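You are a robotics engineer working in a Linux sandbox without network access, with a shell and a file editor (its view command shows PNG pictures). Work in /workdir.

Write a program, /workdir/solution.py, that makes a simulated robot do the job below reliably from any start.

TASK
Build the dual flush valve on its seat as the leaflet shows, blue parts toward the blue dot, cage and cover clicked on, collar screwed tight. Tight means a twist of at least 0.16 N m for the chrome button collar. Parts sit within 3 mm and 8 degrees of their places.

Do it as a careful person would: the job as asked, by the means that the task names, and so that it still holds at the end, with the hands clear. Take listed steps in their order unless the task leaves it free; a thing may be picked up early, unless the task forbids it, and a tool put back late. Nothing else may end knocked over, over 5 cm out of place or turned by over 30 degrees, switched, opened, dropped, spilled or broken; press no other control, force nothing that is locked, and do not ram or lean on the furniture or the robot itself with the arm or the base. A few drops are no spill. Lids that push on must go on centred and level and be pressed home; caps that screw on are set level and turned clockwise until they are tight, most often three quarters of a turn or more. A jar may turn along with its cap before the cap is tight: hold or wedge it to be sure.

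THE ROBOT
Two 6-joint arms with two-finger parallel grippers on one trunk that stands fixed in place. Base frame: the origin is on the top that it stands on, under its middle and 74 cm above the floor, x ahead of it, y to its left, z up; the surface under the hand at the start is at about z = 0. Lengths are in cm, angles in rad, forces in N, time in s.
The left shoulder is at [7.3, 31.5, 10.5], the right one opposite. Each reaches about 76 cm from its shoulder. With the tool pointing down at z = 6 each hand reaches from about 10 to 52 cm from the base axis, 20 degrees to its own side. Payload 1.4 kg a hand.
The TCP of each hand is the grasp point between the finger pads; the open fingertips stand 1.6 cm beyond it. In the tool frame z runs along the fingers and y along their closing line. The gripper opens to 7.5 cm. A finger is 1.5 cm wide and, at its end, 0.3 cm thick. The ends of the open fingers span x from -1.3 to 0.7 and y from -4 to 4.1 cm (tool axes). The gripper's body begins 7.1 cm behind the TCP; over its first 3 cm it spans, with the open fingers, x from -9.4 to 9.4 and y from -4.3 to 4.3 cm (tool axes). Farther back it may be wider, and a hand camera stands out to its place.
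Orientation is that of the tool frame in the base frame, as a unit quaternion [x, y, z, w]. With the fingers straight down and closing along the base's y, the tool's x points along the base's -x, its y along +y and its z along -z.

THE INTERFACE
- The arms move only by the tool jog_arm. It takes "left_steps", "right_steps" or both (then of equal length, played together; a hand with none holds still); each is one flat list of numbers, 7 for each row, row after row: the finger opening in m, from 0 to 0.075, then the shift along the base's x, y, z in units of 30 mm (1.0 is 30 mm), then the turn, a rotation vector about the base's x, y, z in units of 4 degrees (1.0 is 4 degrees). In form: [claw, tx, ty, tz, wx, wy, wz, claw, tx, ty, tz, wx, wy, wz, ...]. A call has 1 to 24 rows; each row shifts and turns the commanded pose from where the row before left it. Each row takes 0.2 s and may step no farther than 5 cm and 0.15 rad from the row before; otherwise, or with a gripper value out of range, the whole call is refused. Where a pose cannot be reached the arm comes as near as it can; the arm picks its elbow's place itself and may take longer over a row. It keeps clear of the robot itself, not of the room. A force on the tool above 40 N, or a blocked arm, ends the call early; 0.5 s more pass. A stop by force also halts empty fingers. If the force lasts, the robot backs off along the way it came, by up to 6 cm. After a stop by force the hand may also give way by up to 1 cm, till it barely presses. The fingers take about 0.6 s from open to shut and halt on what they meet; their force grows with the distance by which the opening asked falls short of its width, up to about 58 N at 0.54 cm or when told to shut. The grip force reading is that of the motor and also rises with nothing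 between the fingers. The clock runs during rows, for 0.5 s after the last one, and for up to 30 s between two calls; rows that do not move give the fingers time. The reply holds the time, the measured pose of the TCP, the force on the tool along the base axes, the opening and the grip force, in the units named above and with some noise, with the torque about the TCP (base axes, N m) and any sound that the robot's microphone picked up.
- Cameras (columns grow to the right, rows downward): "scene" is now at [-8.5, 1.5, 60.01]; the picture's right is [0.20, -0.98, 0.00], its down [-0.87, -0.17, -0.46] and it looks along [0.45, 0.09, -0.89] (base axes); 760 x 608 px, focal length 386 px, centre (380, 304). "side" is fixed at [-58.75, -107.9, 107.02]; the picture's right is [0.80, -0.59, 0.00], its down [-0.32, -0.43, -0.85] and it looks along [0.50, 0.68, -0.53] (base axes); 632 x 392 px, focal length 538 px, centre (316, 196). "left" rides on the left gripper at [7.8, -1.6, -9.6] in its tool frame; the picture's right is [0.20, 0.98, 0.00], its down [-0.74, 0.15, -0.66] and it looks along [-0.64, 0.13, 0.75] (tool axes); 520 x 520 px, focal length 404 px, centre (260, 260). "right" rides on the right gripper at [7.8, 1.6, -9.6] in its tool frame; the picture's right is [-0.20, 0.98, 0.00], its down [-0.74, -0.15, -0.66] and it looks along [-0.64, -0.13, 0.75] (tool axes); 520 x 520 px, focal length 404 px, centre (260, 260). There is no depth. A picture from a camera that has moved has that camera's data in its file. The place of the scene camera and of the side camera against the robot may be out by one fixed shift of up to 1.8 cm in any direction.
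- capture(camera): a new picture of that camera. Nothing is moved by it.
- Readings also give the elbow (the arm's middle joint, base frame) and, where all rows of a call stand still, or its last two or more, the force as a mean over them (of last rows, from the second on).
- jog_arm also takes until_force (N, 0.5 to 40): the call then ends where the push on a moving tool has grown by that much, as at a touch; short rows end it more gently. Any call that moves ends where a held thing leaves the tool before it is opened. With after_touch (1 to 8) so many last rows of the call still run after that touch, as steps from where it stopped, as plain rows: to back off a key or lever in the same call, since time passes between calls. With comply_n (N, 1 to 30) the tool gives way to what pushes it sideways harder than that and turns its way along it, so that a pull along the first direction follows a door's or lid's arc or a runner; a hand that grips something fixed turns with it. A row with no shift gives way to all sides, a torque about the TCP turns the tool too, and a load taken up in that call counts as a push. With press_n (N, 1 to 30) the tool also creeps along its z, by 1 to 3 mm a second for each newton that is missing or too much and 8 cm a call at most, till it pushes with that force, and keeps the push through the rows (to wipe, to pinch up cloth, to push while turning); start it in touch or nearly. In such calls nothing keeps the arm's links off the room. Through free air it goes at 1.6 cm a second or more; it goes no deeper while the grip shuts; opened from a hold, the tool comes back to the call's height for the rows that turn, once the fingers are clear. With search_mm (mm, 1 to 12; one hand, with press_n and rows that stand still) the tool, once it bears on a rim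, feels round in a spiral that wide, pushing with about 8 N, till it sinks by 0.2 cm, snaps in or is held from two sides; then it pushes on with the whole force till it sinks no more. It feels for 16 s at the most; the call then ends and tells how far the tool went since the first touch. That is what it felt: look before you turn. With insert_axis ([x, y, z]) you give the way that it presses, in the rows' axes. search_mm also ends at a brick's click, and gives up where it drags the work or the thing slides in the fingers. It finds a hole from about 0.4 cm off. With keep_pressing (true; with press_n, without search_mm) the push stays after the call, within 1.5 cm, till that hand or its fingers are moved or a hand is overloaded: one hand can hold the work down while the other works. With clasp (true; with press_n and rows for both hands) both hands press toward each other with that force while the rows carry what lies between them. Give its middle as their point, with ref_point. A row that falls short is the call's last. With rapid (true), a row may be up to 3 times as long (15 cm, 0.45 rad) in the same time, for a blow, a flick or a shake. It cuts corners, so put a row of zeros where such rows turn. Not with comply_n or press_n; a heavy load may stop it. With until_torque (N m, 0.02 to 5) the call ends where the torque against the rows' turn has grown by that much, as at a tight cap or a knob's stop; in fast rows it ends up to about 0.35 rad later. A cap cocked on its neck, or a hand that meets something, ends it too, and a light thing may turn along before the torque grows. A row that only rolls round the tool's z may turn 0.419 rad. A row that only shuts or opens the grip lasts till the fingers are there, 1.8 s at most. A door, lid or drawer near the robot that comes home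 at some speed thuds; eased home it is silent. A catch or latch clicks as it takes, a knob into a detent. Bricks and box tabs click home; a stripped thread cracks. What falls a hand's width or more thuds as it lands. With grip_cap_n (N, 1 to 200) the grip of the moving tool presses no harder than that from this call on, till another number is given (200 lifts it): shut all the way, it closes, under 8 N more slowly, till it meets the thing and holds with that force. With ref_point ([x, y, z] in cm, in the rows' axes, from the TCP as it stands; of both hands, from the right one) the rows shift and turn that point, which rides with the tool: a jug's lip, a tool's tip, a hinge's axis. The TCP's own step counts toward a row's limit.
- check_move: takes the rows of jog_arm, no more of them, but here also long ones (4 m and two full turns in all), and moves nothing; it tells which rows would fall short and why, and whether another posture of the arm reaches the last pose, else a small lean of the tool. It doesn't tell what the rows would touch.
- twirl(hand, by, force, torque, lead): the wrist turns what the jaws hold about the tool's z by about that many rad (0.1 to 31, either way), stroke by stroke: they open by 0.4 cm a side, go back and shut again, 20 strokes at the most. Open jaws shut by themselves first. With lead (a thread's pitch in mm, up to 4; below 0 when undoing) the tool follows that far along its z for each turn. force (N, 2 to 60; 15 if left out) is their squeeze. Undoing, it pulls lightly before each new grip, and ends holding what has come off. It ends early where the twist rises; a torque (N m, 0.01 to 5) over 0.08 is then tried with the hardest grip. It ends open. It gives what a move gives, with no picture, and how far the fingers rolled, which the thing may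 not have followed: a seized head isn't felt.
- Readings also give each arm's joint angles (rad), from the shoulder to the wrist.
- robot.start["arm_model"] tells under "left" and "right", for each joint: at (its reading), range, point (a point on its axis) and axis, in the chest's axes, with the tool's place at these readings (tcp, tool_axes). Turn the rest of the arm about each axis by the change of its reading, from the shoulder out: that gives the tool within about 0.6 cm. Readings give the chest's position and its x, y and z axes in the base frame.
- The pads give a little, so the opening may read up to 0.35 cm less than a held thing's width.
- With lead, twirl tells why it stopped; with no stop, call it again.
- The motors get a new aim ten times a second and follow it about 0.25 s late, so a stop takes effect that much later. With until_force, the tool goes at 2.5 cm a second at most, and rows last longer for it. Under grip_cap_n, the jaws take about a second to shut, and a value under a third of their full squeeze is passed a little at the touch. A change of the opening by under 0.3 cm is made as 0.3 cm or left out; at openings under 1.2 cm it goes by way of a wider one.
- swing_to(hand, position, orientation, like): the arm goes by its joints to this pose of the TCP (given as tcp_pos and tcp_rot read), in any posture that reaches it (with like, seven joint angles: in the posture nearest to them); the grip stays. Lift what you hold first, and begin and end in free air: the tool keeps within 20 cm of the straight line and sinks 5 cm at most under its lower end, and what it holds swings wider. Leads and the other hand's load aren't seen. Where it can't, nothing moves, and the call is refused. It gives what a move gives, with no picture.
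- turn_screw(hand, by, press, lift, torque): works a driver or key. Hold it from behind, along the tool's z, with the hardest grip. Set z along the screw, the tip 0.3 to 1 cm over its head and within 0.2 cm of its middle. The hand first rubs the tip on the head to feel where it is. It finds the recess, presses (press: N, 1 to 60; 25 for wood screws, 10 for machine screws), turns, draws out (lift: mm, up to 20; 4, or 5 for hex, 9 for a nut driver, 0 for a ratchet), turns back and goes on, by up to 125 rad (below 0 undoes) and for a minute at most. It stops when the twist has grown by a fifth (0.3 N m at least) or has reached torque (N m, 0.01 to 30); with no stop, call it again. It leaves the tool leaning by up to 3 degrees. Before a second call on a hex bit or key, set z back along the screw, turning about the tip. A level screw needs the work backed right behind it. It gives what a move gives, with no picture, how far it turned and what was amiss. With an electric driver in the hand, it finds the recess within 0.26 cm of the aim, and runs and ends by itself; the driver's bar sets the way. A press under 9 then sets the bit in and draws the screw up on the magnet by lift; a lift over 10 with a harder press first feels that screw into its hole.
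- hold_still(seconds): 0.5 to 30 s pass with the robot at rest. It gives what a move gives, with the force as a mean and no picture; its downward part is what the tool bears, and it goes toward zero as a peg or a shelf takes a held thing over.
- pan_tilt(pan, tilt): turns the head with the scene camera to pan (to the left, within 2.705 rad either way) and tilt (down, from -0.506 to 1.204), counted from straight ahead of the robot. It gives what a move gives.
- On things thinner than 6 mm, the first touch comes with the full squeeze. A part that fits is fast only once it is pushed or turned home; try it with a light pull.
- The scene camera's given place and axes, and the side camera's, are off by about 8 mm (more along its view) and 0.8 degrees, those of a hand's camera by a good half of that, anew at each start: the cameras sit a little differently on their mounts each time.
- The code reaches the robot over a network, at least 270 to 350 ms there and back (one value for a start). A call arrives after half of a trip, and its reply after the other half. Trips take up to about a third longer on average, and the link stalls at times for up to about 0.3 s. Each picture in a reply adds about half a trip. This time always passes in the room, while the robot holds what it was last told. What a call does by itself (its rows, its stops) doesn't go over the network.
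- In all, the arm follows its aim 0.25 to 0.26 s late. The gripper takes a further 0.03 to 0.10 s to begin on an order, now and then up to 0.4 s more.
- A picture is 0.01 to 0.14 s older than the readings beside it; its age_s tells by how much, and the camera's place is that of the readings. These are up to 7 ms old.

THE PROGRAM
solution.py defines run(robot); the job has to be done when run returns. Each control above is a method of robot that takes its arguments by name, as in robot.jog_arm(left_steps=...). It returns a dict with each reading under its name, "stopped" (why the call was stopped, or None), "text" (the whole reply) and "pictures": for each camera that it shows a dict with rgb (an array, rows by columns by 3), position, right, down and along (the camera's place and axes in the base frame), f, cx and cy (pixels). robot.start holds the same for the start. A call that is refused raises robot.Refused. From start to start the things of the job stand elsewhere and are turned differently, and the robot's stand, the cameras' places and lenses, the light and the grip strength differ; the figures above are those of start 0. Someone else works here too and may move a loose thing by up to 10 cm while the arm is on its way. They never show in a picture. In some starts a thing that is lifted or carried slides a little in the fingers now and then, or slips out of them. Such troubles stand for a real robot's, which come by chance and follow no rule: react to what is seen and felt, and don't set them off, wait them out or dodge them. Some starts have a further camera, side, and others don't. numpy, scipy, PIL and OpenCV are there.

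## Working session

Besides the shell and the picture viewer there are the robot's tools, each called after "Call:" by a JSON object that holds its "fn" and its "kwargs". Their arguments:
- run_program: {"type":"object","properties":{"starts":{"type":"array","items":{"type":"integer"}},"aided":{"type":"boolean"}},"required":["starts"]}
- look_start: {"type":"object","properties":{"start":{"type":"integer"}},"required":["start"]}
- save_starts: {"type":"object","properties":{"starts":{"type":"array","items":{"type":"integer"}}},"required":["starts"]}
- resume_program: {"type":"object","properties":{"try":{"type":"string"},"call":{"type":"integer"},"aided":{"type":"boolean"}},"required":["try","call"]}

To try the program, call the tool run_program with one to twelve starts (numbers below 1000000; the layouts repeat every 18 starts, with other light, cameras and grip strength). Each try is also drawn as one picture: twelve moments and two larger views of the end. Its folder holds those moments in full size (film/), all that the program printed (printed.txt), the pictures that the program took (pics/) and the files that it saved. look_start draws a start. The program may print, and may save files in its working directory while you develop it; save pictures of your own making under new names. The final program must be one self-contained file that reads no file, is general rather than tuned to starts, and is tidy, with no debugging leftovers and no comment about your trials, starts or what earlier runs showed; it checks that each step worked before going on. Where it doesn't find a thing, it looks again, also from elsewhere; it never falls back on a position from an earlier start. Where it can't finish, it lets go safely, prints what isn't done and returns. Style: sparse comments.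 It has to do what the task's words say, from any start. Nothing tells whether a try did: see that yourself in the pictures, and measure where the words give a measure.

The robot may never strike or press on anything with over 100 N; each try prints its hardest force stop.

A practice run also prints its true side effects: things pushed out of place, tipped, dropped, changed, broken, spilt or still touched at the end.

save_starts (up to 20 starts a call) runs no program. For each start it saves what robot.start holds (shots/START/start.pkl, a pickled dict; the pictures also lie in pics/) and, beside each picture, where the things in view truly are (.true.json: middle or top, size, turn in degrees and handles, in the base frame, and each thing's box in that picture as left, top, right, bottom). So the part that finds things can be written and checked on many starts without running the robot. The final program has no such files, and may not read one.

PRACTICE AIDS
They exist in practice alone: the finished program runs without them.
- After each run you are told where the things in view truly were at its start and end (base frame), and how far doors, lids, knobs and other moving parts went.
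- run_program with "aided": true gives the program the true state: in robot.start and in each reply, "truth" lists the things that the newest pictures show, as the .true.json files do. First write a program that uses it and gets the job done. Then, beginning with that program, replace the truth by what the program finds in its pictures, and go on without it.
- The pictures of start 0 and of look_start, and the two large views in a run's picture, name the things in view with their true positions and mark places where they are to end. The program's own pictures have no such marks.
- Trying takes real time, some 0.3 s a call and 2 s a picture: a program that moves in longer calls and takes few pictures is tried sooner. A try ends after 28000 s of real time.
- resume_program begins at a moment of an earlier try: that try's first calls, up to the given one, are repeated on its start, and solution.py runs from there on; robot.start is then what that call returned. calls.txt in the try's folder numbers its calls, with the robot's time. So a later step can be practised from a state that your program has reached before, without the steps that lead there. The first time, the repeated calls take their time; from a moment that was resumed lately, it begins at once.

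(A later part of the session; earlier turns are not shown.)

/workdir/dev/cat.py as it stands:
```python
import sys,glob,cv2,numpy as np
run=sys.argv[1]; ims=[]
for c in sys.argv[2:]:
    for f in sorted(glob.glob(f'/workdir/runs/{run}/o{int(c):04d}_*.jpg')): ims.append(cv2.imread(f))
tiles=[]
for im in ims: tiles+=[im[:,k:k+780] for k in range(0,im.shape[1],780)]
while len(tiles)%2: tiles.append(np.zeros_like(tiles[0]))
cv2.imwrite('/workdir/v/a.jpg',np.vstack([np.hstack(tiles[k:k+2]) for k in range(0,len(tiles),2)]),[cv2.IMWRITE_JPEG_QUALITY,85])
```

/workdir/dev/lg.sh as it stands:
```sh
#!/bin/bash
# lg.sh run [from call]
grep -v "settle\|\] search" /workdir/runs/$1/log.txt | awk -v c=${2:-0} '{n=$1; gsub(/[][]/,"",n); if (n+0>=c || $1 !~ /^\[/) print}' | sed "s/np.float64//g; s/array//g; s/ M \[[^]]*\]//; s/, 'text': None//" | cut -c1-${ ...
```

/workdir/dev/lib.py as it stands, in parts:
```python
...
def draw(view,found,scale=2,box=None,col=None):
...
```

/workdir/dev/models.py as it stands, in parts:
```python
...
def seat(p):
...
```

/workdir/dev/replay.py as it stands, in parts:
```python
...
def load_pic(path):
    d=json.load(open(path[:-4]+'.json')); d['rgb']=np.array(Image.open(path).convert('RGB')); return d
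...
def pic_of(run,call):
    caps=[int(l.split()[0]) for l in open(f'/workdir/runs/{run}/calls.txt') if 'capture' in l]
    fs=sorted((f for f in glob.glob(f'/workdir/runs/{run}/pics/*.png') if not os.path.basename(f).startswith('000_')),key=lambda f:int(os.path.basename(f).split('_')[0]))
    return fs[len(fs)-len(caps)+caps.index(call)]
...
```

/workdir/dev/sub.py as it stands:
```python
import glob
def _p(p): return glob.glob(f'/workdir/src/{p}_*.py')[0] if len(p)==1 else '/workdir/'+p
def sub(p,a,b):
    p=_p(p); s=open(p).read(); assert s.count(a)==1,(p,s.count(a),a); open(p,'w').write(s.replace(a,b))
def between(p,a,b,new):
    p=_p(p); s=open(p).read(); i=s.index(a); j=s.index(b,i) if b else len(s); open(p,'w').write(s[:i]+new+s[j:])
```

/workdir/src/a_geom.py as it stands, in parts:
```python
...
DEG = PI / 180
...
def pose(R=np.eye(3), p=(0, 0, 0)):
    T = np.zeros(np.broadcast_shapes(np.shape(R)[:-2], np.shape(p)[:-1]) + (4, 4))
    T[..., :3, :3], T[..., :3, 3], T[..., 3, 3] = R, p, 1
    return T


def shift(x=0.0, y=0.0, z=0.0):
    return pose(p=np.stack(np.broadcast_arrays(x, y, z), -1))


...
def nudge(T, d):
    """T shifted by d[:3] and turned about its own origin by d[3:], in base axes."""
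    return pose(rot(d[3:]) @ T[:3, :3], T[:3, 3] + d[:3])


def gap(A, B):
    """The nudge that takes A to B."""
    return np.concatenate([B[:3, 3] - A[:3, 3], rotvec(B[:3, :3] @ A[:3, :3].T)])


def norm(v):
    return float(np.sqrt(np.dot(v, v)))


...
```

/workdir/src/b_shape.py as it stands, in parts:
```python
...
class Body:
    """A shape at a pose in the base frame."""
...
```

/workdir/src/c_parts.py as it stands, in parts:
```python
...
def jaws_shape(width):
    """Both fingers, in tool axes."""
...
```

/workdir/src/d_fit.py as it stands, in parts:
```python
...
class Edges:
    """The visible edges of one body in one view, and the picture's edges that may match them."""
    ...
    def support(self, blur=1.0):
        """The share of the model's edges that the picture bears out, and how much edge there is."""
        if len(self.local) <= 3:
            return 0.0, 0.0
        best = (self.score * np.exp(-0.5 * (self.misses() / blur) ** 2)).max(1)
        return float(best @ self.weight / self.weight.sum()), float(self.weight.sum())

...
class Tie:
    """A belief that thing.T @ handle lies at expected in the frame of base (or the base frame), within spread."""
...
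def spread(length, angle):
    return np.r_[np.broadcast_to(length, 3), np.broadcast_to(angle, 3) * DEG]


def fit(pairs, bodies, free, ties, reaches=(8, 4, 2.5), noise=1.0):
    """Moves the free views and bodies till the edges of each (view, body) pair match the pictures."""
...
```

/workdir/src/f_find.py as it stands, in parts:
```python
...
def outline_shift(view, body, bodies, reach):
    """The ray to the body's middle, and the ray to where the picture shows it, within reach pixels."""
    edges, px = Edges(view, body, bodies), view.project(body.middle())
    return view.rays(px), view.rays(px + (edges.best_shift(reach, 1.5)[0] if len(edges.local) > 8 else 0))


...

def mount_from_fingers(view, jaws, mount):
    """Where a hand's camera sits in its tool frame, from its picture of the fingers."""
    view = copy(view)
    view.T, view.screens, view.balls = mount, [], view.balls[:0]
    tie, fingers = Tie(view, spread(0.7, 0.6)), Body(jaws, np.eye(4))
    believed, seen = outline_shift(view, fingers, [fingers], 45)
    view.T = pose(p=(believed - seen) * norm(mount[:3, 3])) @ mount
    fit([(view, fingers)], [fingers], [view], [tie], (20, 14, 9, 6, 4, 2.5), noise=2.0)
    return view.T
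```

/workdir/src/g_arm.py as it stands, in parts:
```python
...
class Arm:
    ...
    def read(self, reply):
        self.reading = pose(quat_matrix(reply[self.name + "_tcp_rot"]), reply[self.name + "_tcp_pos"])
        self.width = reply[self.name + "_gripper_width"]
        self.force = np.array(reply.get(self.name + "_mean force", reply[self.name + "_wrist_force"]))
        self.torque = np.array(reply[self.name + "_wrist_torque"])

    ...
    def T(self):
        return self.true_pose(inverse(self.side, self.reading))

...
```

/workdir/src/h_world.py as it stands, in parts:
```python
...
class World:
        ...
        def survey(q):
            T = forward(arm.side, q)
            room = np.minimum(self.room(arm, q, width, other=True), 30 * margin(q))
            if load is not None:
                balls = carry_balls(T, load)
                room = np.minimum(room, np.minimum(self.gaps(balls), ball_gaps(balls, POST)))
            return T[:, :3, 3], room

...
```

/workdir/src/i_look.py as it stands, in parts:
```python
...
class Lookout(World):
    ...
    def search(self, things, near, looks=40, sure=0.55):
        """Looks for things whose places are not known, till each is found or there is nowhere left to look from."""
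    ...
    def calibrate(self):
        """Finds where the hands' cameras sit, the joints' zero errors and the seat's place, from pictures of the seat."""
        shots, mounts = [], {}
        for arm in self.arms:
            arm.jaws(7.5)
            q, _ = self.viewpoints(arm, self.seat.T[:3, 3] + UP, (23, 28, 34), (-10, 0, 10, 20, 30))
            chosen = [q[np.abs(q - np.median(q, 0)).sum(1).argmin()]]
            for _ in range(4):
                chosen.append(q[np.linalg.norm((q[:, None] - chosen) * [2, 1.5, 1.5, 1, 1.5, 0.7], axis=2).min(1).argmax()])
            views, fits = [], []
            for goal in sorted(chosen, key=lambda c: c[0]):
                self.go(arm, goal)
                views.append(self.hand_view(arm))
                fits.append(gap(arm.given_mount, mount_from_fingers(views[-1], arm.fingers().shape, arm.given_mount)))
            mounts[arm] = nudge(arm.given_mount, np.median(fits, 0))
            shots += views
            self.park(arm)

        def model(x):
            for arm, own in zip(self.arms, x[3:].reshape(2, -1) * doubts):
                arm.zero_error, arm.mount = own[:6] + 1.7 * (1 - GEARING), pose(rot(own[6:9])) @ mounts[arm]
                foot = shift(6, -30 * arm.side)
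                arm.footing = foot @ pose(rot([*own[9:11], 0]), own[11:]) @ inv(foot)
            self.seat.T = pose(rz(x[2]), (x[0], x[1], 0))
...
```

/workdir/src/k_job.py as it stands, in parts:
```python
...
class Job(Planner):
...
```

```bash
cd /workdir && python3 dev/cat.py 044_start37 308 309 334 | head; ls runs/044_start37/o030*; dev/lg.sh 044_start37 290 190 | head -22
```

```text
[290]   pressed {'force': 37} [-5.4 -4.9 -7.9mm -0.5 0.5 0.2deg] F [ 3.32  3.27 27.19] w 5.52
[295] placed cage own 0.03/216 0.59/250 base 0.02/63 0.67/246
[295]   result cage [-0.3 0.6 2.2mm -0.1 0.1 0.2deg]
[303]   pressed {'force': 8} [-0.4 -0.7 -0.8mm -0.1 0.2 0.0deg] F [-0.53 -0.61  8.74] w 5.52
[304]   pressed {'force': 14} [-0.7 -1.2 -1.7mm -0.2 0.4 0.0deg] F [ 0.48 -0.61 13.8 ] w 5.52
[305]   pressed {'force': 20} [-1.6 -1.1 -2.2mm -0.3 0.5 0.0deg] F [ 1.42 -0.21 19.11] w 5.52
[306]    REPLY None ['heard: snap']
[306]   pressed {'force': 26} [-3.2 -3.0 -4.9mm -0.8 1.0 -0.0deg] F [ 2.33 -0.47 24.14] w 5.52
[309] ===== blue float 545s
[309] plan blue float right cost 0.2+0.5 tilt 20 tcp z 3.99 at [30.06 11.33 -0.  ]  []
[311] inspect blue float score 0.68 edges 0.71 125 moved [9.0 -2.9 4.9mm 0.9 -0.5 0.0deg] z 0.49
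[314]   reach {} [-0.7 -0.4 1.2mm 0.3 -0.3 0.1deg] F [0.4 0.  1.2] w 5.8
[315]   gripped {}  F [-1.16 -1.5   0.27] w 3.42
[321] held blue float own 0.55/124 0.05/54 base 0.05/83 0.51/215 grip [0.0 0.0 -0.1mm -0.0 -0.1 0.0deg] local [3.5 -3.0 1.0mm -0.1 -0.2 -0.1deg]
[321]   hover blue float [-1.2 1.1 12.3mm -0.3 0.1 0.0deg]
[325] held blue float own 0.53/124 0.09/53 base 0.04/75 0.47/197 grip [0.1 0.0 -0.1mm -0.0 -0.0 0.0deg] local [2.2 -3.2 0.6mm -0.1 -0.1 0.0deg]
[325]   hover blue float [1.1 0.3 -2.2mm -0.3 -0.0 0.0deg]
[334] held blue float own 0.54/124 0.10/54 base 0.04/76 0.47/200 grip [-0.0 -0.0 0.0mm 0.0 0.0 -0.0deg] local [3.2 -3.2 0.8mm 0.0 0.0 -0.2deg]
[334]   hover blue float [-0.5 -0.6 -0.1mm 0.1 -0.1 -0.0deg]
[335]   sink {'rows': 24, 'gone': 0.89} [-0.9 0.9 -8.9mm 0.9 -0.9 0.0deg] F [2.09 1.32 4.47] w 3.42
[336]   sink {'rows': 4, 'gone': 0.45} [2.0 -1.2 -4.5mm 3.1 -2.9 1.1deg] F [-0.14  0.57  6.87] w 3.3
[338] SLIP blue float 0.29 -> 0.32 [2.8 -0.3 -4.2mm 0.8 7.8 -0.3deg]ls: cannot access 'runs/044_start37/o030*': No such file or directory
```

View /workdir/v/a.jpg

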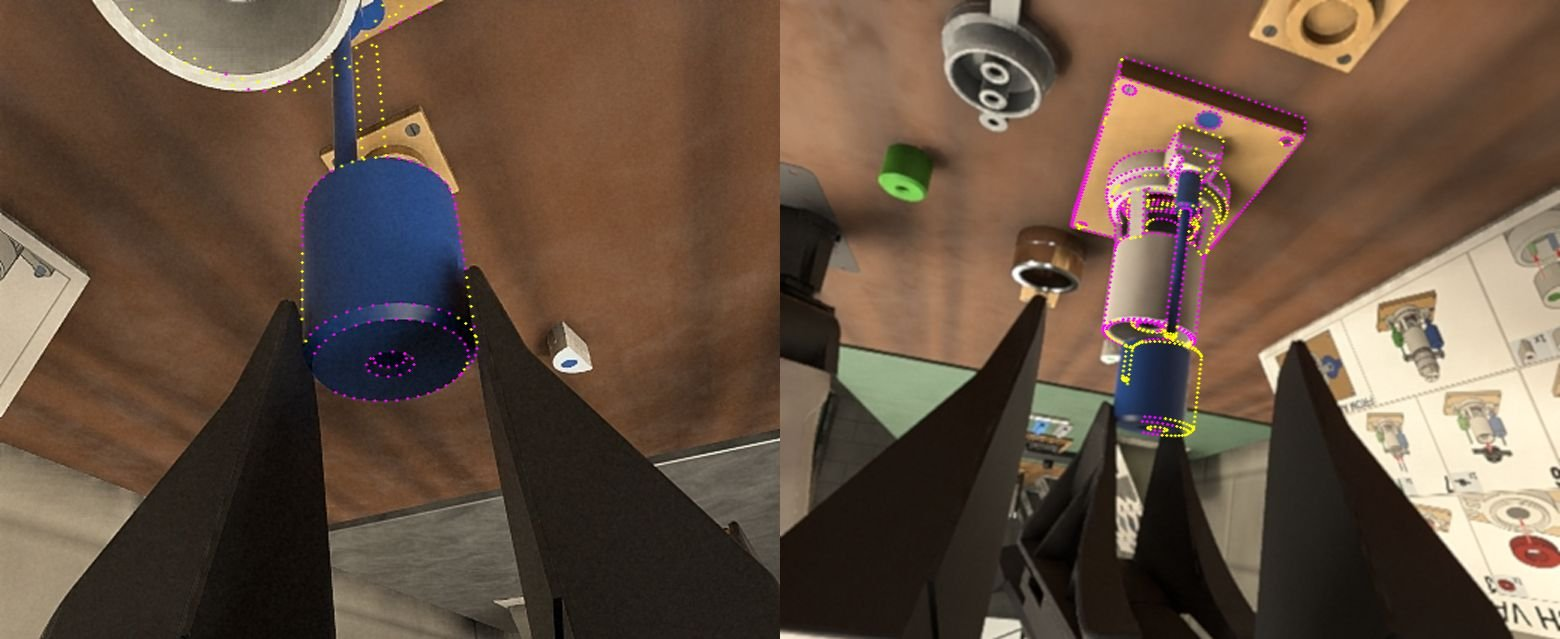

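```bash
cd /workdir && grep -h calibrated runs/04[34]*/log.txt | cut -c1-260; dev/lg.sh 044_start37 0 170 | grep "held\|placed\|plan\|TROU" | head -48
```

```text
[34] calibrated 10 seat [33.45 -7.17  1.62] [[-60, 17, -5, 99, -14, 33, 1, -7, -2, 15, -8, 3, 4, 2], [43, 11, -24, -39, 11, -4, -1, -11, 2, -10, -7, -3, -4, 1]] rms [0.5 0.5 0.3mm 0.1 0.1 0.2deg]
[34] calibrated 10 seat [34.18  2.05  1.58] [[-20, 9, -16, 3, 1, 70, -1, -10, -3, 12, -5, 1, 4, 1], [1, 13, -21, -28, -2, 27, 1, -7, 0, -8, -8, -1, -4, 1]] rms [0.4 0.4 0.5mm 0.1 0.1 0.1deg]
[34] calibrated 10 seat [ 35.   -28.16   1.58] [[-23, 20, -16, -11, -4, 11, 0, 0, -1, 10, -13, 1, 1, 2], [1, 3, -29, -43, -14, -78, 2, -9, 1, -4, 3, -1, -1, 0]] rms [0.6 0.6 0.4mm 0.1 0.1 0.2deg]
[36] calibrated 10 seat [32.68  2.01  1.58] [[-23, 16, -6, 56, -18, -7, 1, -5, 4, 12, -12, 1, 3, 2], [8, 3, -7, 15, 0, -56, 0, -5, -2, -13, -3, -1, -3, 2]] rms [0.6 0.5 0.4mm 0.1 0.1 0.2deg]
[36] calibrated 10 seat [34.88  2.4   1.6 ] [[-24, 6, -12, -16, 25, 32, 0, -5, 0, 8, -8, 1, 2, 1], [13, 1, -36, -64, -8, -39, 2, -8, 1, -16, 6, -1, -2, 1]] rms [0.4 0.4 0.2mm 0.1 0.1 0.1deg]
[34] calibrated 10 seat [33.56 11.32  1.55] [[13, -7, 17, -55, -15, -5, 1, -10, -4, 8, -4, -2, 2, 0], [-35, 6, -17, 58, -19, -73, -2, -6, -1, -16, 1, 2, -2, 1]] rms [0.8 0.9 0.7mm 0.2 0.1 0.1deg]
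[34] calibrated 10 seat [27.61  6.96  1.57] [[-3, 10, -9, 36, 10, -51, 0, -6, -1, 7, -11, 0, 2, 0], [4, 19, -17, 42, 14, -38, 3, -4, 2, -11, -13, 0, -2, 2]] rms [0.3 0.6 0.4mm 0.1 0.1 0.1deg]
[34] calibrated 10 seat [32.12 -8.99  1.55] [[12, 12, -9, 21, -1, -19, 1, -6, 2, 11, -11, -1, 0, 2], [-20, 4, 4, 67, 31, -81, 1, -4, 0, -8, -8, 1, 0, 0]] rms [0.4 0.4 0.2mm 0.1 0.1 0.1deg]
[34] calibrated 10 seat [35.04 21.15  1.55] [[16, -4, -29, -50, -9, 33, -2, -9, -2, 5, 9, -2, 2, 1], [-22, 21, -12, 4, 24, 8, -1, -1, 2, -5, -12, 2, -2, 4]] rms [0.5 0.4 0.3mm 0.1 0.1 0.1deg]
[34] calibrated 10 seat [28.89 17.65  1.6 ] [[-41, 11, -13, 5, -20, -52, 2, -9, 0, 9, -14, 2, 2, 0], [10, 27, -33, -61, -31, 14, 0, -2, -1, -4, -19, -2, -2, 2]] rms [0.5 0.4 0.4mm 0.1 0.1 0.1deg]
[34] calibrated 10 seat [33.24 -8.73  1.58] [[-5, 15, -13, 29, 31, 27, -1, -7, 1, 14, -16, 0, -4, 2], [-16, -11, 49, -49, 4, 33, -3, -9, -6, 0, -4, 0, 4, -1]] rms [3.6 3.3 2.6mm 0.3 0.2 0.1deg]
[33] calibrated 10 seat [34.11  2.11  1.58] [[-16, 11, -19, 7, 2, 71, -1, -10, -5, 11, -7, 1, 5, 1], [6, 13, -27, -24, -3, 28, 1, -12, 3, -12, -8, -1, -5, 1]] rms [0.5 0.4 0.3mm 0.1 0.2 0.2deg]
[34] calibrated 10 seat [ 34.98 -28.21   1.58] [[-24, 22, -15, -12, -5, 8, 2, -3, -1, 9, -17, 1, 0, 2], [0, 5, -22, -51, -13, -75, -1, -5, 0, -5, -1, -1, 0, 1]] rms [0.5 0.3 0.3mm 0.1 0.1 0.2deg]
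[34] calibrated 10 seat [32.68  2.03  1.58] [[-21, 8, -7, 59, -16, -10, -1, -10, -1, 14, -4, 1, 3, 2], [9, 3, -9, 17, 0, -57, 0, -7, 0, -13, -3, -1, -3, 1]] rms [0.5 0.6 0.3mm 0.2 0.1 0.1deg]
[66] plan washer left cost 1.0+1.2 tilt 15 tcp z 2.18 at [45.37 22.94 -0.  ]  []
[80] held washer own 0.66/155 0.54/53 base 0.67/366 0.72/286 grip [1.4 -0.5 -1.9mm 0.2 1.0 -0.4deg] local [-0.3 0.6 0.6mm -0.1 -0.0 0.1deg]
[87] held washer own 0.67/155 0.50/53 base 0.67/378 0.74/251 grip [0.2 -0.1 -0.3mm 0.1 0.1 -0.2deg] local [-0.3 0.4 1.4mm -0.2 -0.1 0.1deg]
[93] placed washer own 0.66/175 0.76/49 base 0.70/408 0.68/253
[93] plan lift tube right cost 0.1+0.0 tilt 10 tcp z 7.32 at [ 43.01 -27.39   0.  ]  []
[107] held lift tube own 0.59/162 0.35/74 base 0.66/72 0.75/62 grip [-0.0 0.0 -0.1mm -0.0 -0.0 0.0deg] local [-2.4 -1.6 1.5mm 0.1 -0.3 -0.1deg]
[111] held lift tube own 0.62/159 0.38/75 base 0.74/73 0.74/54 grip [0.0 0.0 -0.2mm 0.0 -0.1 -0.0deg] local [-3.4 -1.4 1.6mm 0.1 -0.4 -0.1deg]
[114] held lift tube own 0.62/163 0.38/75 base 0.73/73 0.74/54 grip [0.0 0.0 -0.1mm 0.0 -0.1 -0.0deg] local [-3.3 -1.4 1.7mm 0.1 -0.4 -0.0deg]
[121] placed lift tube own 0.64/174 0.40/98 base 0.50/93 0.64/39
[121] plan cage right cost 0.1+14.2 tilt 95 tcp z 7.79 at [ 19.01 -42.92   3.57]  [(([ 25., -52.]), (-0.1)), (([ 20., -55.]), (1.0))]
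[125] TROUBLE the cage is not where it was seen
[138] plan cage right cost 1.5+15.1 tilt 115 tcp z 7.54 at [ 17.94 -40.96   3.62]  [(([ 30., -43.]), (-0.1)), (([ 20., -55.]), (1.0))]
[153] plan cage right cost 1.6+8.0 tilt 55 tcp z 7.25 at [ 29.63 -42.94   3.57]  [(([ 20., -55.]), (1.0))]
[169] plan cage right cost 0.4+0.5 tilt 20 tcp z 8.49 at [ 19.77 -55.02   0.  ]  []
[173] TROUBLE the cage is not where it was seen
[186] plan cage right cost 1.2+0.8 tilt 15 tcp z 6.11 at [ 20.74 -54.36   0.08]  []
[199] held cage own 0.58/375 0.07/233 base 0.06/58 0.67/325 grip [0.0 -0.0 -0.0mm 0.0 -0.0 -0.0deg] local [-0.5 1.3 -3.3mm 0.2 0.1 -0.4deg]
[203] held cage own 0.58/376 0.08/236 base 0.09/67 0.66/325 grip [-0.0 -0.0 -0.0mm 0.0 -0.0 -0.0deg] local [-2.8 2.6 -3.2mm 0.3 -0.1 0.0deg]
[206] held cage own 0.58/374 0.08/243 base 0.11/68 0.67/325 grip [0.0 -0.0 -0.1mm 0.0 -0.0 -0.0deg] local [-2.8 3.3 -3.1mm -0.0 -0.2 -0.1deg]
[210] held cage own 0.54/352 0.25/239 base 0.04/113 0.59/283 grip [-0.1 -0.0 0.2mm -0.0 0.0 0.1deg] local [2.0 3.7 -5.1mm 0.0 -0.4 -0.3deg]
[216] held cage own 0.53/342 0.26/220 base 0.03/104 0.58/272 grip [-0.1 -0.0 0.1mm -0.0 0.0 0.1deg] local [1.9 4.0 -4.1mm 0.2 -0.7 0.4deg]
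[220] held cage own 0.55/350 0.26/231 base 0.03/110 0.63/284 grip [0.0 0.0 0.1mm -0.0 0.0 0.0deg] local [4.2 0.4 -3.4mm 0.8 0.2 -0.1deg]
[226] held cage own 0.53/340 0.29/219 base 0.06/114 0.60/267 grip [-0.1 -0.0 0.1mm -0.0 0.0 0.1deg] local [2.3 2.1 -2.6mm 0.6 -0.7 0.2deg]
[240] held cage own 0.52/339 0.27/222 base 0.04/106 0.60/259 grip [0.1 0.0 -0.1mm -0.0 0.0 -0.0deg] local [2.1 2.4 -0.5mm 0.2 -0.4 0.4deg]
[244] held cage own 0.53/336 0.26/209 base 0.04/103 0.62/252 grip [0.1 0.0 -0.0mm -0.0 0.0 -0.0deg] local [2.4 0.4 0.1mm 0.5 0.2 -0.5deg]
[248] held cage own 0.56/335 0.07/233 base 0.06/102 0.63/290 grip [-0.0 -0.0 0.0mm 0.0 -0.0 0.0deg] local [-0.4 -2.8 4.5mm -0.2 0.3 0.1deg]
[259] held cage own 0.55/342 0.28/227 base 0.04/103 0.62/291 grip [-0.1 -0.0 0.1mm -0.0 0.0 0.1deg] local [2.7 2.8 -5.7mm 0.3 -0.2 0.1deg]
[265] held cage own 0.54/331 0.26/219 base 0.06/111 0.58/271 grip [-0.1 -0.1 0.1mm -0.0 0.0 0.1deg] local [1.6 3.5 -5.0mm 0.2 -0.7 0.3deg]
[269] held cage own 0.59/341 0.26/235 base 0.06/97 0.62/286 grip [0.0 0.0 -0.0mm -0.0 -0.0 0.0deg] local [3.7 1.4 -4.6mm 0.3 -0.3 0.4deg]
[275] held cage own 0.54/331 0.28/209 base 0.04/113 0.62/255 grip [-0.0 0.0 -0.0mm -0.0 0.0 0.0deg] local [2.2 0.5 -1.0mm 1.0 0.2 -0.1deg]
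[280] held cage own 0.56/334 0.27/227 base 0.04/107 0.59/282 grip [-0.2 -0.1 0.1mm 0.0 -0.0 0.1deg] local [1.8 3.2 -5.7mm 0.3 -0.6 0.3deg]
[284] held cage own 0.56/322 0.35/200 base 0.05/121 0.65/249 grip [-0.3 -0.1 0.3mm -0.1 0.2 0.2deg] local [2.3 -1.3 -0.8mm 0.3 -0.1 0.0deg]
[295] placed cage own 0.03/216 0.59/250 base 0.02/63 0.67/246
[309] plan blue float right cost 0.2+0.5 tilt 20 tcp z 3.99 at [30.06 11.33 -0.  ]  []
[321] held blue float own 0.55/124 0.05/54 base 0.05/83 0.51/215 grip [0.0 0.0 -0.1mm -0.0 -0.1 0.0deg] local [3.5 -3.0 1.0mm -0.1 -0.2 -0.1deg]
[325] held blue float own 0.53/124 0.09/53 base 0.04/75 0.47/197 grip [0.1 0.0 -0.1mm -0.0 -0.0 0.0deg] local [2.2 -3.2 0.6mm -0.1 -0.1 0.0deg]
[334] held blue float own 0.54/124 0.10/54 base 0.04/76 0.47/200 grip [-0.0 -0.0 0.0mm 0.0 0.0 -0.0deg] local [3.2 -3.2 0.8mm 0.0 0.0 -0.2deg]
[338] held blue float own 0.47/123 0.13/47 base 0.05/69 0.47/182 grip [-0.0 -0.0 0.0mm 0.0 0.0 -0.0deg] local [2.5 -1.3 -1.2mm -0.1 0.1 -0.1deg]
[342] held blue float own 0.49/125 0.12/45 base 0.05/73 0.52/209 grip [0.0 0.0 -0.0mm 0.0 0.0 -0.0deg] local [2.9 0.0 -1.2mm -0.0 0.0 -0.1deg]
[349] held blue float own 0.51/125 0.13/45 base 0.05/69 0.47/204 grip [-0.0 -0.0 0.1mm 0.0 0.0 -0.0deg] local [0.2 1.4 -0.4mm 0.1 0.1 -0.0deg]
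[352] held blue float own 0.51/124 0.13/44 base 0.05/72 0.50/196 grip [-0.0 -0.0 0.0mm 0.0 0.0 -0.0deg] local [1.6 2.2 -0.8mm 0.1 0.1 -0.1deg]
[359] held blue float own 0.52/125 0.11/46 base 0.05/68 0.49/202 grip [-0.0 -0.0 0.1mm 0.1 0.0 -0.0deg] local [-1.3 2.2 0.3mm 0.1 0.1 0.0deg]
[362] held blue float own 0.52/126 0.14/45 base 0.05/72 0.51/196 grip [0.0 -0.0 -0.0mm 0.1 0.1 -0.0deg] local [1.0 3.2 -0.6mm 0.2 0.1 -0.0deg]
[365] held blue float own 0.52/126 0.15/47 base 0.03/72 0.50/198 grip [-0.0 -0.0 0.0mm 0.1 0.0 -0.0deg] local [1.8 -0.2 -1.0mm 0.1 0.2 -0.2deg]
[366] TROUBLE the blue float cannot be lined up
[378] plan blue float right cost 0.2+0.5 tilt 20 tcp z 3.99 at [ 46.3  -52.81   0.  ]  []
[399] held blue float own 0.52/126 0.07/56 base 0.04/75 0.54/220 grip [0.1 0.0 -0.1mm -0.0 -0.0 0.0deg] local [2.5 -2.3 0.9mm -0.2 0.0 -0.1deg]
[404] held blue float own 0.51/124 0.14/53 base 0.05/76 0.48/199 grip [-0.0 -0.0 0.0mm 0.0 -0.0 -0.0deg] local [3.7 -2.7 0.8mm -0.2 0.0 -0.2deg]
```

```bash
cd /workdir && cat dev/rerun.py; head -16 runs/044_start37/log.txt | cut -c1-250
```

```text
"""rerun.py RUN FROM TO : replays a recorded run offline with its own program; dumps states before each sighting to runs/RUN/looks.pkl"""
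import sys,os,pickle,glob,json,numpy as np
os.environ['OPENBLAS_NUM_THREADS']='1'
from PIL import Image
run,c0,c1=sys.argv[1],int(sys.argv[2]),int(sys.argv[3])
R=f'/workdir/runs/{run}'
os.makedirs('/tmp/rr'+run,exist_ok=True); os.chdir('/tmp/rr'+run)
ns={'__name__':'s'}; exec(compile(open(R+'/solution.py').read(),'s','exec'),ns)
kinds={int(l.split()[0]):l.split()[-1] for l in open(R+'/calls.txt') if l[0].isdigit()}
jogs={c:r for c,k,r in pickle.load(open(R+'/jogs.pkl','rb'))}
caps=[c for c in sorted(kinds) if kinds[c]=='capture']
fs=sorted((f for f in glob.glob(R+'/pics/*.png') if not os.path.basename(f).startswith('000_')),key=lambda f:int(os.path.basename(f).split('_')[0]))
class Robot:
    class Refused(Exception): pass
    start=pickle.load(open(R+'/start.pkl','rb')); n=c0
    def __getattr__(s,name):
        def call(**k):
            s.n+=1
            if s.n>c1 or kinds.get(s.n)!=name: print('stop at',s.n,name,kinds.get(s.n)); raise SystemExit
            if name=='jog_arm': return jogs[s.n]
            if name=='capture':
                f=fs[len(fs)-len(caps)+caps.index(s.n)]; d=json.load(open(f[:-4]+'.json')); d['rgb']=np.array(Image.open(f).convert('RGB'))
                return {'pictures':{k['camera']:d},'text':'','stopped':None}
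            return {'text':'','stopped':None}
        return call
if c0: ns['RESUME']=(run,c0)
ns['save']=lambda *a:None
looks=pickle.load(open(R+'/looks.pkl','rb')) if os.path.exists(R+'/looks.pkl') else {}
def hook(name):
    real=getattr(ns['Job'],name)
    def f(self,*a,**k):
        looks[ns['DEV']['calls'],name]=pickle.dumps((ns['state_of'](self),[[y.name for y in x] if isinstance(x,list) else getattr(x,'name',x) for x in a]))
        return real(self,*a,**k)
    setattr(ns['Job'],name,f)
for n in ('sight_held','sight_in_hand','inspect','sight_placed'): hook(n)
ns['run'](Robot())
pickle.dump(looks,open(R+'/looks.pkl','wb')); print(run,len(looks))
[4] search {'low': {}}
[34] calibrated 10 seat [33.24 -8.73  1.58] [[-5, 15, -13, 29, 31, 27, -1, -7, 1, 14, -16, 0, -4, 2], [-16, -11, 49, -49, 4, 33, -3, -9, -6, 0, -4, 0, 4, -1]] rms [3.6 3.3 2.6mm 0.3 0.2 0.1deg]
[39] search {'low': {'rod stand': 0.36, 'cage': 0.27, 'collar': 0.51}}
[41] search {'low': {'rod stand': 0.38, 'cage': 0.27, 'collar': 0.51}}
[43] search {'low': {'rod stand': 0.41, 'cage': 0.27, 'collar': 0.51}}
[46] search {'low': {'rod stand': 0.41, 'cage': 0.27, 'collar': 0.51}}
[49] search {'low': {'rod stand': 0.41, 'cage': 0.27, 'collar': 0.51}}
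[51] search {'low': {'rod stand': 0.41, 'cage': 0.27, 'collar': 0.51}}
[55] search {'low': {'rod stand': 0.49, 'cage': 0.27, 'collar': 0.52}}
[57] search {'low': {'rod stand': 0.5, 'cage': 0.27, 'collar': 0.52}}
[63] search {'low': {'rod stand': 0.5, 'cage': 0.27, 'collar': 0.52}}
[65] search {'low': {'rod stand': 0.5, 'cage': 0.27, 'collar': 0.52}}
[66] found {'leaflet': [63.9, -16.1], 'seat': [33.2, -8.7], 'rod stand': [27.6, -32.5], 'nest': [35.7, 6.3], 'washer': [45.4, 22.9], 'lift tube': [43.0, -27.4], 'cage': [18.8, -48.1], 'blue float': [30.1, 11.3], 'green float': [16.7, -15.2], 'cover':
[66] ===== washer 161s
[66] plan washer left cost 1.0+1.2 tilt 15 tcp z 2.18 at [45.37 22.94 -0.  ]  []
[68] inspect washer score 0.82 edges 0.77 169 moved [0.7 5.7 3.4mm 0.6 -0.5 0.0deg] z 0.34
```

```bash
cd /workdir/dev && cat > calib.py <<'E'
"""calib.py RUN : the present calibration code on a recorded run's pictures"""
from replay import *
import replay
def calibrate_offline(run,verbose=True):
    R=f'/workdir/runs/{run}'
    kinds={int(l.split()[0]):l.split()[-1] for l in open(R+'/calls.txt') if l[0].isdigit()}
    jogs={c:r for c,k,r in pickle.load(open(R+'/jogs.pkl','rb'))}
    class Robot:
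        class Refused(Exception): pass
        start=pickle.load(open(R+'/start.pkl','rb')); n=0
        def __getattr__(s,name):
            def call(**k):
                s.n+=1
                assert kinds.get(s.n)==name,(s.n,name,kinds.get(s.n))
                if name=='jog_arm': return jogs[s.n]
                if name=='capture': return {'pictures':{k['camera']:load_pic(pic_of(run,s.n))},'text':'','stopped':None}
                return {'text':'','stopped':None}
            return call
    out={}
    def note(tag,**k):
        if tag=='calibrated': out.update(k); raise SystemExit
    replay.note=note
    job=Job(Robot())
    try: job.survey()
    except SystemExit: pass
    return job,out,jogs
if __name__=='__main__':
    job,k,jogs=calibrate_offline(sys.argv[1])
    m=k['misfit'][:6*len(k['sightings'])].reshape(-1,6)*spread(0.08,0.2)
    ims=[]
    for (v,seen),r in zip(k['sightings'],m):
        b=Body(job.seat.shape,v.T@seen); e=Edges(v,b,[b]); e.search(2)
        print(v.arm.name,v.joints,r[:3]*10,r[3:]/DEG,np.round(e.support(),2))
        ims.append(draw(v,[e],1,(0,0,520,420)))
    cv2.imwrite('/workdir/v/a.jpg',np.vstack([np.hstack(ims[:5]),np.hstack(ims[5:])]))
    for c in sorted(jogs):
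        if c<35: print(c,jogs[c]['left_wrist_force'],jogs[c]['right_wrist_force'],jogs[c]['stopped'])
E
python3 calib.py 044_start37
```

```text
left [ 0.62  0.46  1.35  1.25  1.06 -1.37] [ 0.   -0.55 -0.26] [-0.08 -0.09  0.08] [  0.6  427.97]
left [ 0.63 -0.05  1.85  0.99  1.18 -0.79] [-0.04  0.19  0.2 ] [ 0.12  0.07 -0.05] [  0.64 341.6 ]
left [1.   0.19 1.62 0.99 1.58 0.03] [ 0.08  0.43 -0.37] [ 0.   -0.01 -0.07] [  0.63 470.73]
left [1.33 0.58 1.15 1.33 2.09 1.39] [0.05 0.29 0.26] [-0.09 -0.03  0.15] [  0.62 442.5 ]
left [1.39 0.06 1.74 1.02 1.99 0.88] [-0.09 -0.24  0.05] [-0.04  0.07 -0.15] [  0.6  377.13]
right [-0.   -0.18  1.94  1.33  1.05 -1.46] [ 0.65 -3.21 -5.72] [0.51 0.14 0.12] [  0.69 386.52]
right [0.64 0.28 1.56 1.3  1.57 1.8 ] [-0.42  9.75  2.95] [-0.38 -0.04 -0.08] [  0.72 502.98]
right [ 0.71  0.25  1.6   1.3   1.57 -1.81] [11.03  0.27  3.41] [-0.02  0.38  0.12] [  0.71 485.17]
right [ 0.72 -0.04  1.77  1.24  1.58  0.03] [-0.53 -2.09  0.23] [ 0.34 -0.04  0.01] [  0.74 547.9 ]
right [ 1.33 -0.33  2.05  1.19  2.05  1.13] [-2.14  0.81 -4.08] [-0.44 -0.38 -0.11] [  0.66 404.66]
1 [0.4, 0.1, 1.0] [0.2, -0.3, 0.1] None
2 [0.0, 1.1, -0.3] [0.3, -1.6, 1.9] None
5 [-0.7, 1.0, 0.0] [-0.1, -2.0, 0.7] None
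6 [-0.3, 0.1, 0.3] [-0.2, -1.4, 1.2] None
7 [0.2, 0.3, 0.9] [0.4, -1.1, 0.9] None
9 [1.9, -0.7, 1.3] [0.0, -1.5, 1.2] None
11 [-0.7, 1.7, -1.3] [0.4, -1.4, 0.6] None
13 [0.0, 2.3, -1.0] [0.0, -0.7, 0.7] None
15 [-1.3, -2.0, 0.9] [-1.0, -1.0, 0.9] None
17 [-0.1, -1.6, -4.2] [-0.1, -0.3, 0.3] None
18 [-0.8, 1.0, 0.0] [0.3, -0.5, -0.4] None
19 [0.2, 0.3, 0.5] [-0.5, -0.5, -0.5] None
20 [0.0, 0.9, 0.3] [1.7, -2.6, 2.0] None
21 [-0.3, 1.0, 0.0] [1.6, -0.8, 0.1] None
23 [-0.2, 0.8, -0.2] [-1.6, -0.8, -1.3] None
24 [1.0, 0.6, 0.2] [-0.1, -1.6, -0.5] None
26 [-0.1, 1.3, 0.0] [-1.3, -1.1, -0.4] None
27 [0.3, 0.2, -0.6] [2.0, 1.9, 0.6] None
29 [-0.2, 1.2, -0.1] [1.0, 1.1, 0.6] None
31 [0.8, 0.4, 0.1] [0.1, 1.0, 1.4] None
33 [1.2, 0.1, -0.9] [-0.4, 1.7, -3.7] None
34 [0.6, 0.8, -1.7] [0.5, 0.9, -3.0] None
```

View /workdir/v/a.jpg

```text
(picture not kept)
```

```bash
cd /workdir/dev && cat > t29.py <<'E'
from calib import *
for run in sys.argv[1:]:
    job,k,jogs=calibrate_offline(run)
    ims=[]
    for v in k['shots']:
        arm=v.arm; jaws=jaws_shape(7.5 if arm.width>7.45 else round(arm.width,1))
        M=mount_from_fingers(v,jaws,arm.given_mount); g=gap(arm.given_mount,M)
        w=copy(v); w.T,w.screens,w.balls=M,[],v.balls[:0]; b=Body(jaws,np.eye(4)); e=Edges(w,b,[b]); e.search(2)
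        print(run,arm.name,arm.width,g[:3]*10,g[3:]/DEG,np.round(e.support(),2))
        ims.append(draw(w,[e],1,(0,100,520,520)))
    cv2.imwrite('/workdir/v/a.jpg',np.vstack([np.hstack(ims[5:8]),np.hstack(ims[8:]+ims[:1])]))
E
python3 t29.py 044_start46 044_start37
```

```text
044_start46 left 7.51 [-0.96  2.39  3.68] [-0.    0.33  0.17] [  0.53 189.76]
044_start46 left 7.51 [-1.05  2.11  3.47] [-0.07  0.37  0.07] [  0.56 189.72]
044_start46 left 7.51 [-0.97  2.31  3.56] [-0.04  0.3   0.17] [  0.67 189.74]
044_start46 left 7.51 [-1.05  2.36  3.55] [0.01 0.38 0.16] [  0.69 189.74]
044_start46 left 7.51 [-1.17  1.93  3.59] [-0.13  0.41  0.01] [  0.68 189.74]
044_start46 right 7.51 [-0.13  1.63 -1.22] [ 0.17  0.22 -0.19] [  0.44 203.18]
044_start46 right 7.51 [-0.06  1.53 -1.2 ] [ 0.11  0.17 -0.22] [  0.59 203.19]
044_start46 right 7.51 [-0.17  1.61 -1.09] [ 0.18  0.23 -0.2 ] [  0.46 203.22]
044_start46 right 7.51 [-0.08  1.56 -1.23] [ 0.15  0.19 -0.22] [  0.54 203.18]
044_start46 right 7.51 [-0.06  1.43 -1.19] [ 0.1   0.18 -0.26] [  0.58 203.2 ]
044_start37 left 7.5 [2.82 0.64 1.92] [0.39 0.55 0.12] [  0.32 185.77]
044_start37 left 7.5 [2.84 0.77 2.05] [0.43 0.55 0.15] [  0.44 185.8 ]
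044_start37 left 7.5 [2.74 0.82 1.86] [0.46 0.63 0.15] [  0.54 185.77]
044_start37 left 7.5 [2.61 0.42 2.09] [0.34 0.64 0.02] [  0.5 185.8]
044_start37 left 7.5 [2.68 0.67 2.03] [0.41 0.62 0.11] [  0.51 185.79]
044_start37 right 7.5 [-5.44  4.33 -0.7 ] [-0.03 -0.06  0.11] [  0.22 206.25]
044_start37 right 7.5 [-4.08 -3.27 -0.43] [ 0.41 -0.37 -0.31] [  0.23 204.63]
044_start37 right 7.5 [-3.01  6.77 -4.31] [ 0.07 -0.27  0.31] [  0.2  228.91]
044_start37 right 7.5 [-1.88 -3.57 -3.67] [ 0.54 -0.57 -0.21] [  0.26 223.29]
044_start37 right 7.5 [-4.01 -3.3  -2.61] [ 0.53  0.13 -0.3 ] [  0.21 213.12]
```

View /workdir/v/a.jpg

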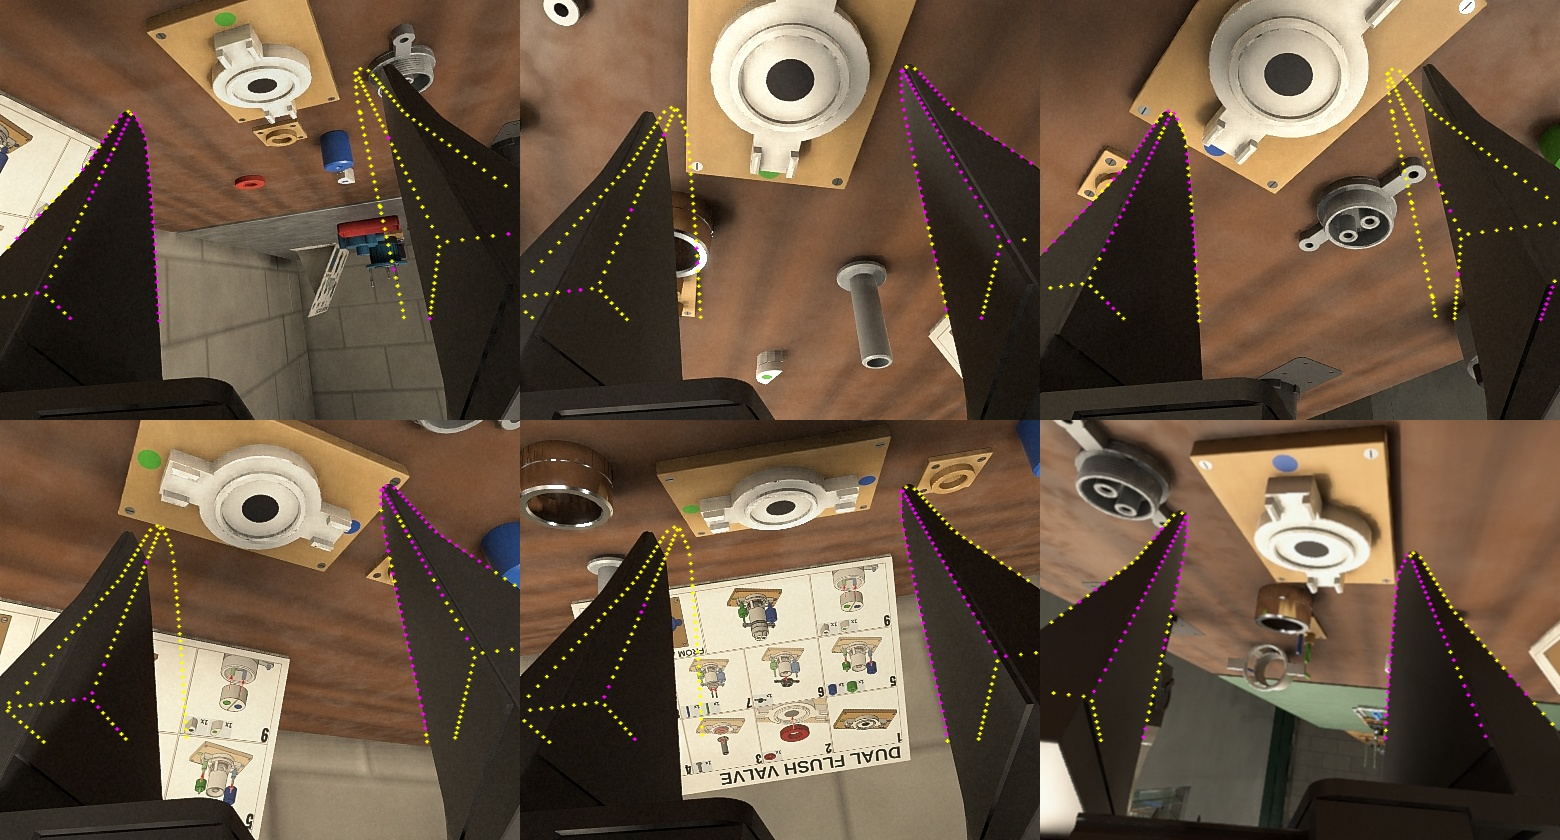

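```bash
cd /workdir/dev && python3 - <<'E'
from sub import *
s=open('../src/f_find.py').read()
i=s.index('def mount_from_fingers')
s=s[:i]+'''def mount_from_fingers(views, jaws, given):
    """Where a hand's camera sits in its tool frame, from its pictures of the fingers."""
    fingers = Body(jaws, np.eye(4))

    def fitted(view, start, rough):
        view = copy(view)
        view.T, view.screens, view.balls = start, [], view.balls[:0]
        if rough:
            believed, seen = outline_shift(view, fingers, [fingers], 55)
            view.T = pose(p=(believed - seen) * norm(start[:3, 3])) @ start
        tie = Tie(view, spread(0.8, 0.6), expected=given)
        edges, _ = fit([(view, fingers)], [fingers], [view], [tie], (20, 14, 9, 6, 4, 2.5)[3 - 3 * rough:], noise=2.0)
        return edges[0].support()[0], view.T

    depths = (0, 0.6, -0.6, 1.2, -1.2, 1.8, -1.8)
    starts = [fitted(views[k % len(views)], given @ shift(z=depth), True)[1] for k, depth in enumerate(2 * depths)]
    fits = max(([fitted(view, start, False) for view in views] for start in distinct(starts)), key=lambda f: sum(s for s, _ in f))
    return nudge(given, np.median([gap(given, T) for _, T in fits], 0))


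def distinct(poses):
    return [T for k, T in enumerate(poses) if all(norm(gap(T, before)[:3]) > 0.15 for before in poses[:k])]
'''
open('../src/f_find.py','w').write(s)
sub('i','''            views, fits = [], []
''','''            views = []
''')
sub('i','''                fits.append(gap(arm.given_mount, mount_from_fingers(views[-1], arm.fingers().shape, arm.given_mount)))
            mounts[arm] = nudge(arm.given_mount, np.median(fits, 0))
''','''            mounts[arm] = mount_from_fingers(views, arm.fingers().shape, arm.given_mount)
''')
E
cat > t29.py <<'E'
from calib import *
for run in sys.argv[1:]:
    t=time.time()
    try: job,k,jogs=calibrate_offline(run)
    except AssertionError as e: print(run,e); continue
    m=k['misfit'][:6*len(k['sightings'])].reshape(-1,6)*spread(0.08,0.2)
    print(run,[(gap(a.given_mount,a.mount)[:3]@a.given_mount[:3,:3]*10).round(1).tolist() for a in job.arms],np.sqrt((m**2).mean(0))[:3]*10,'%.0fs'%(time.time()-t))
E
(python3 t29.py 044_start37 044_start33 044_start34 044_start35 044_start36 044_start46 044_start47 > /tmp/a.txt &  python3 t29.py 044_start48 043_start27 043_start28 043_start29 043_start30 043_start31 043_start32 > /tmp/b.txt; wait); cat /tmp/a.txt /tmp/b.txt
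```

```text
044_start37 [[1.3, -4.0, -0.1], [2.1, 0.5, 15.6]] [0.3  0.41 0.32] 19s
044_start33 [[-1.3, -5.2, -4.3], [-2.4, -2.3, 0.7]] [0.35 0.56 0.42] 19s
044_start34 [[-1.4, 0.1, -1.8], [-0.1, -1.5, -7.2]] [0.42 0.41 0.21] 19s
044_start35 [[-4.3, -4.8, 0.1], [1.1, 2.2, 3.5]] [0.53 0.42 0.28] 21s
044_start36 [[0.0, -2.3, 3.6], [-5.9, -4.3, 4.6]] [0.53 0.44 0.37] 20s
044_start46 [[1.8, -2.5, 3.6], [1.6, -0.9, -1.1]] [0.46 0.4  0.34] 20s
044_start47 [[-2.4, -1.5, 4.9], [5.2, -1.4, 4.0]] [0.46 0.29 0.33] 20s
044_start48 [[-1.9, -3.3, -2.7], [-1.7, -3.5, -4.1]] [0.54 0.62 0.34] 19s
043_start27 [[3.9, -4.6, 2.3], [-1.0, -4.1, -0.0]] [0.48 0.51 0.32] 20s
043_start28 [[-0.4, -2.4, 7.2], [0.1, -6.8, 5.1]] [0.35 0.45 0.55] 19s
043_start29 [[-0.7, -0.3, 4.0], [-0.2, 3.4, 3.6]] [0.61 0.61 0.42] 20s
043_start30 [[-0.0, -1.9, 0.8], [1.1, -7.9, 1.1]] [0.58 0.54 0.36] 20s
043_start31 [[-0.3, -3.9, -11.2], [-1.3, -4.4, 4.9]] [0.41 0.4  0.23] 21s
043_start32 [[-4.0, -3.5, 14.0], [-0.1, 0.4, 13.3]] [0.35 0.49 0.24] 20s
```

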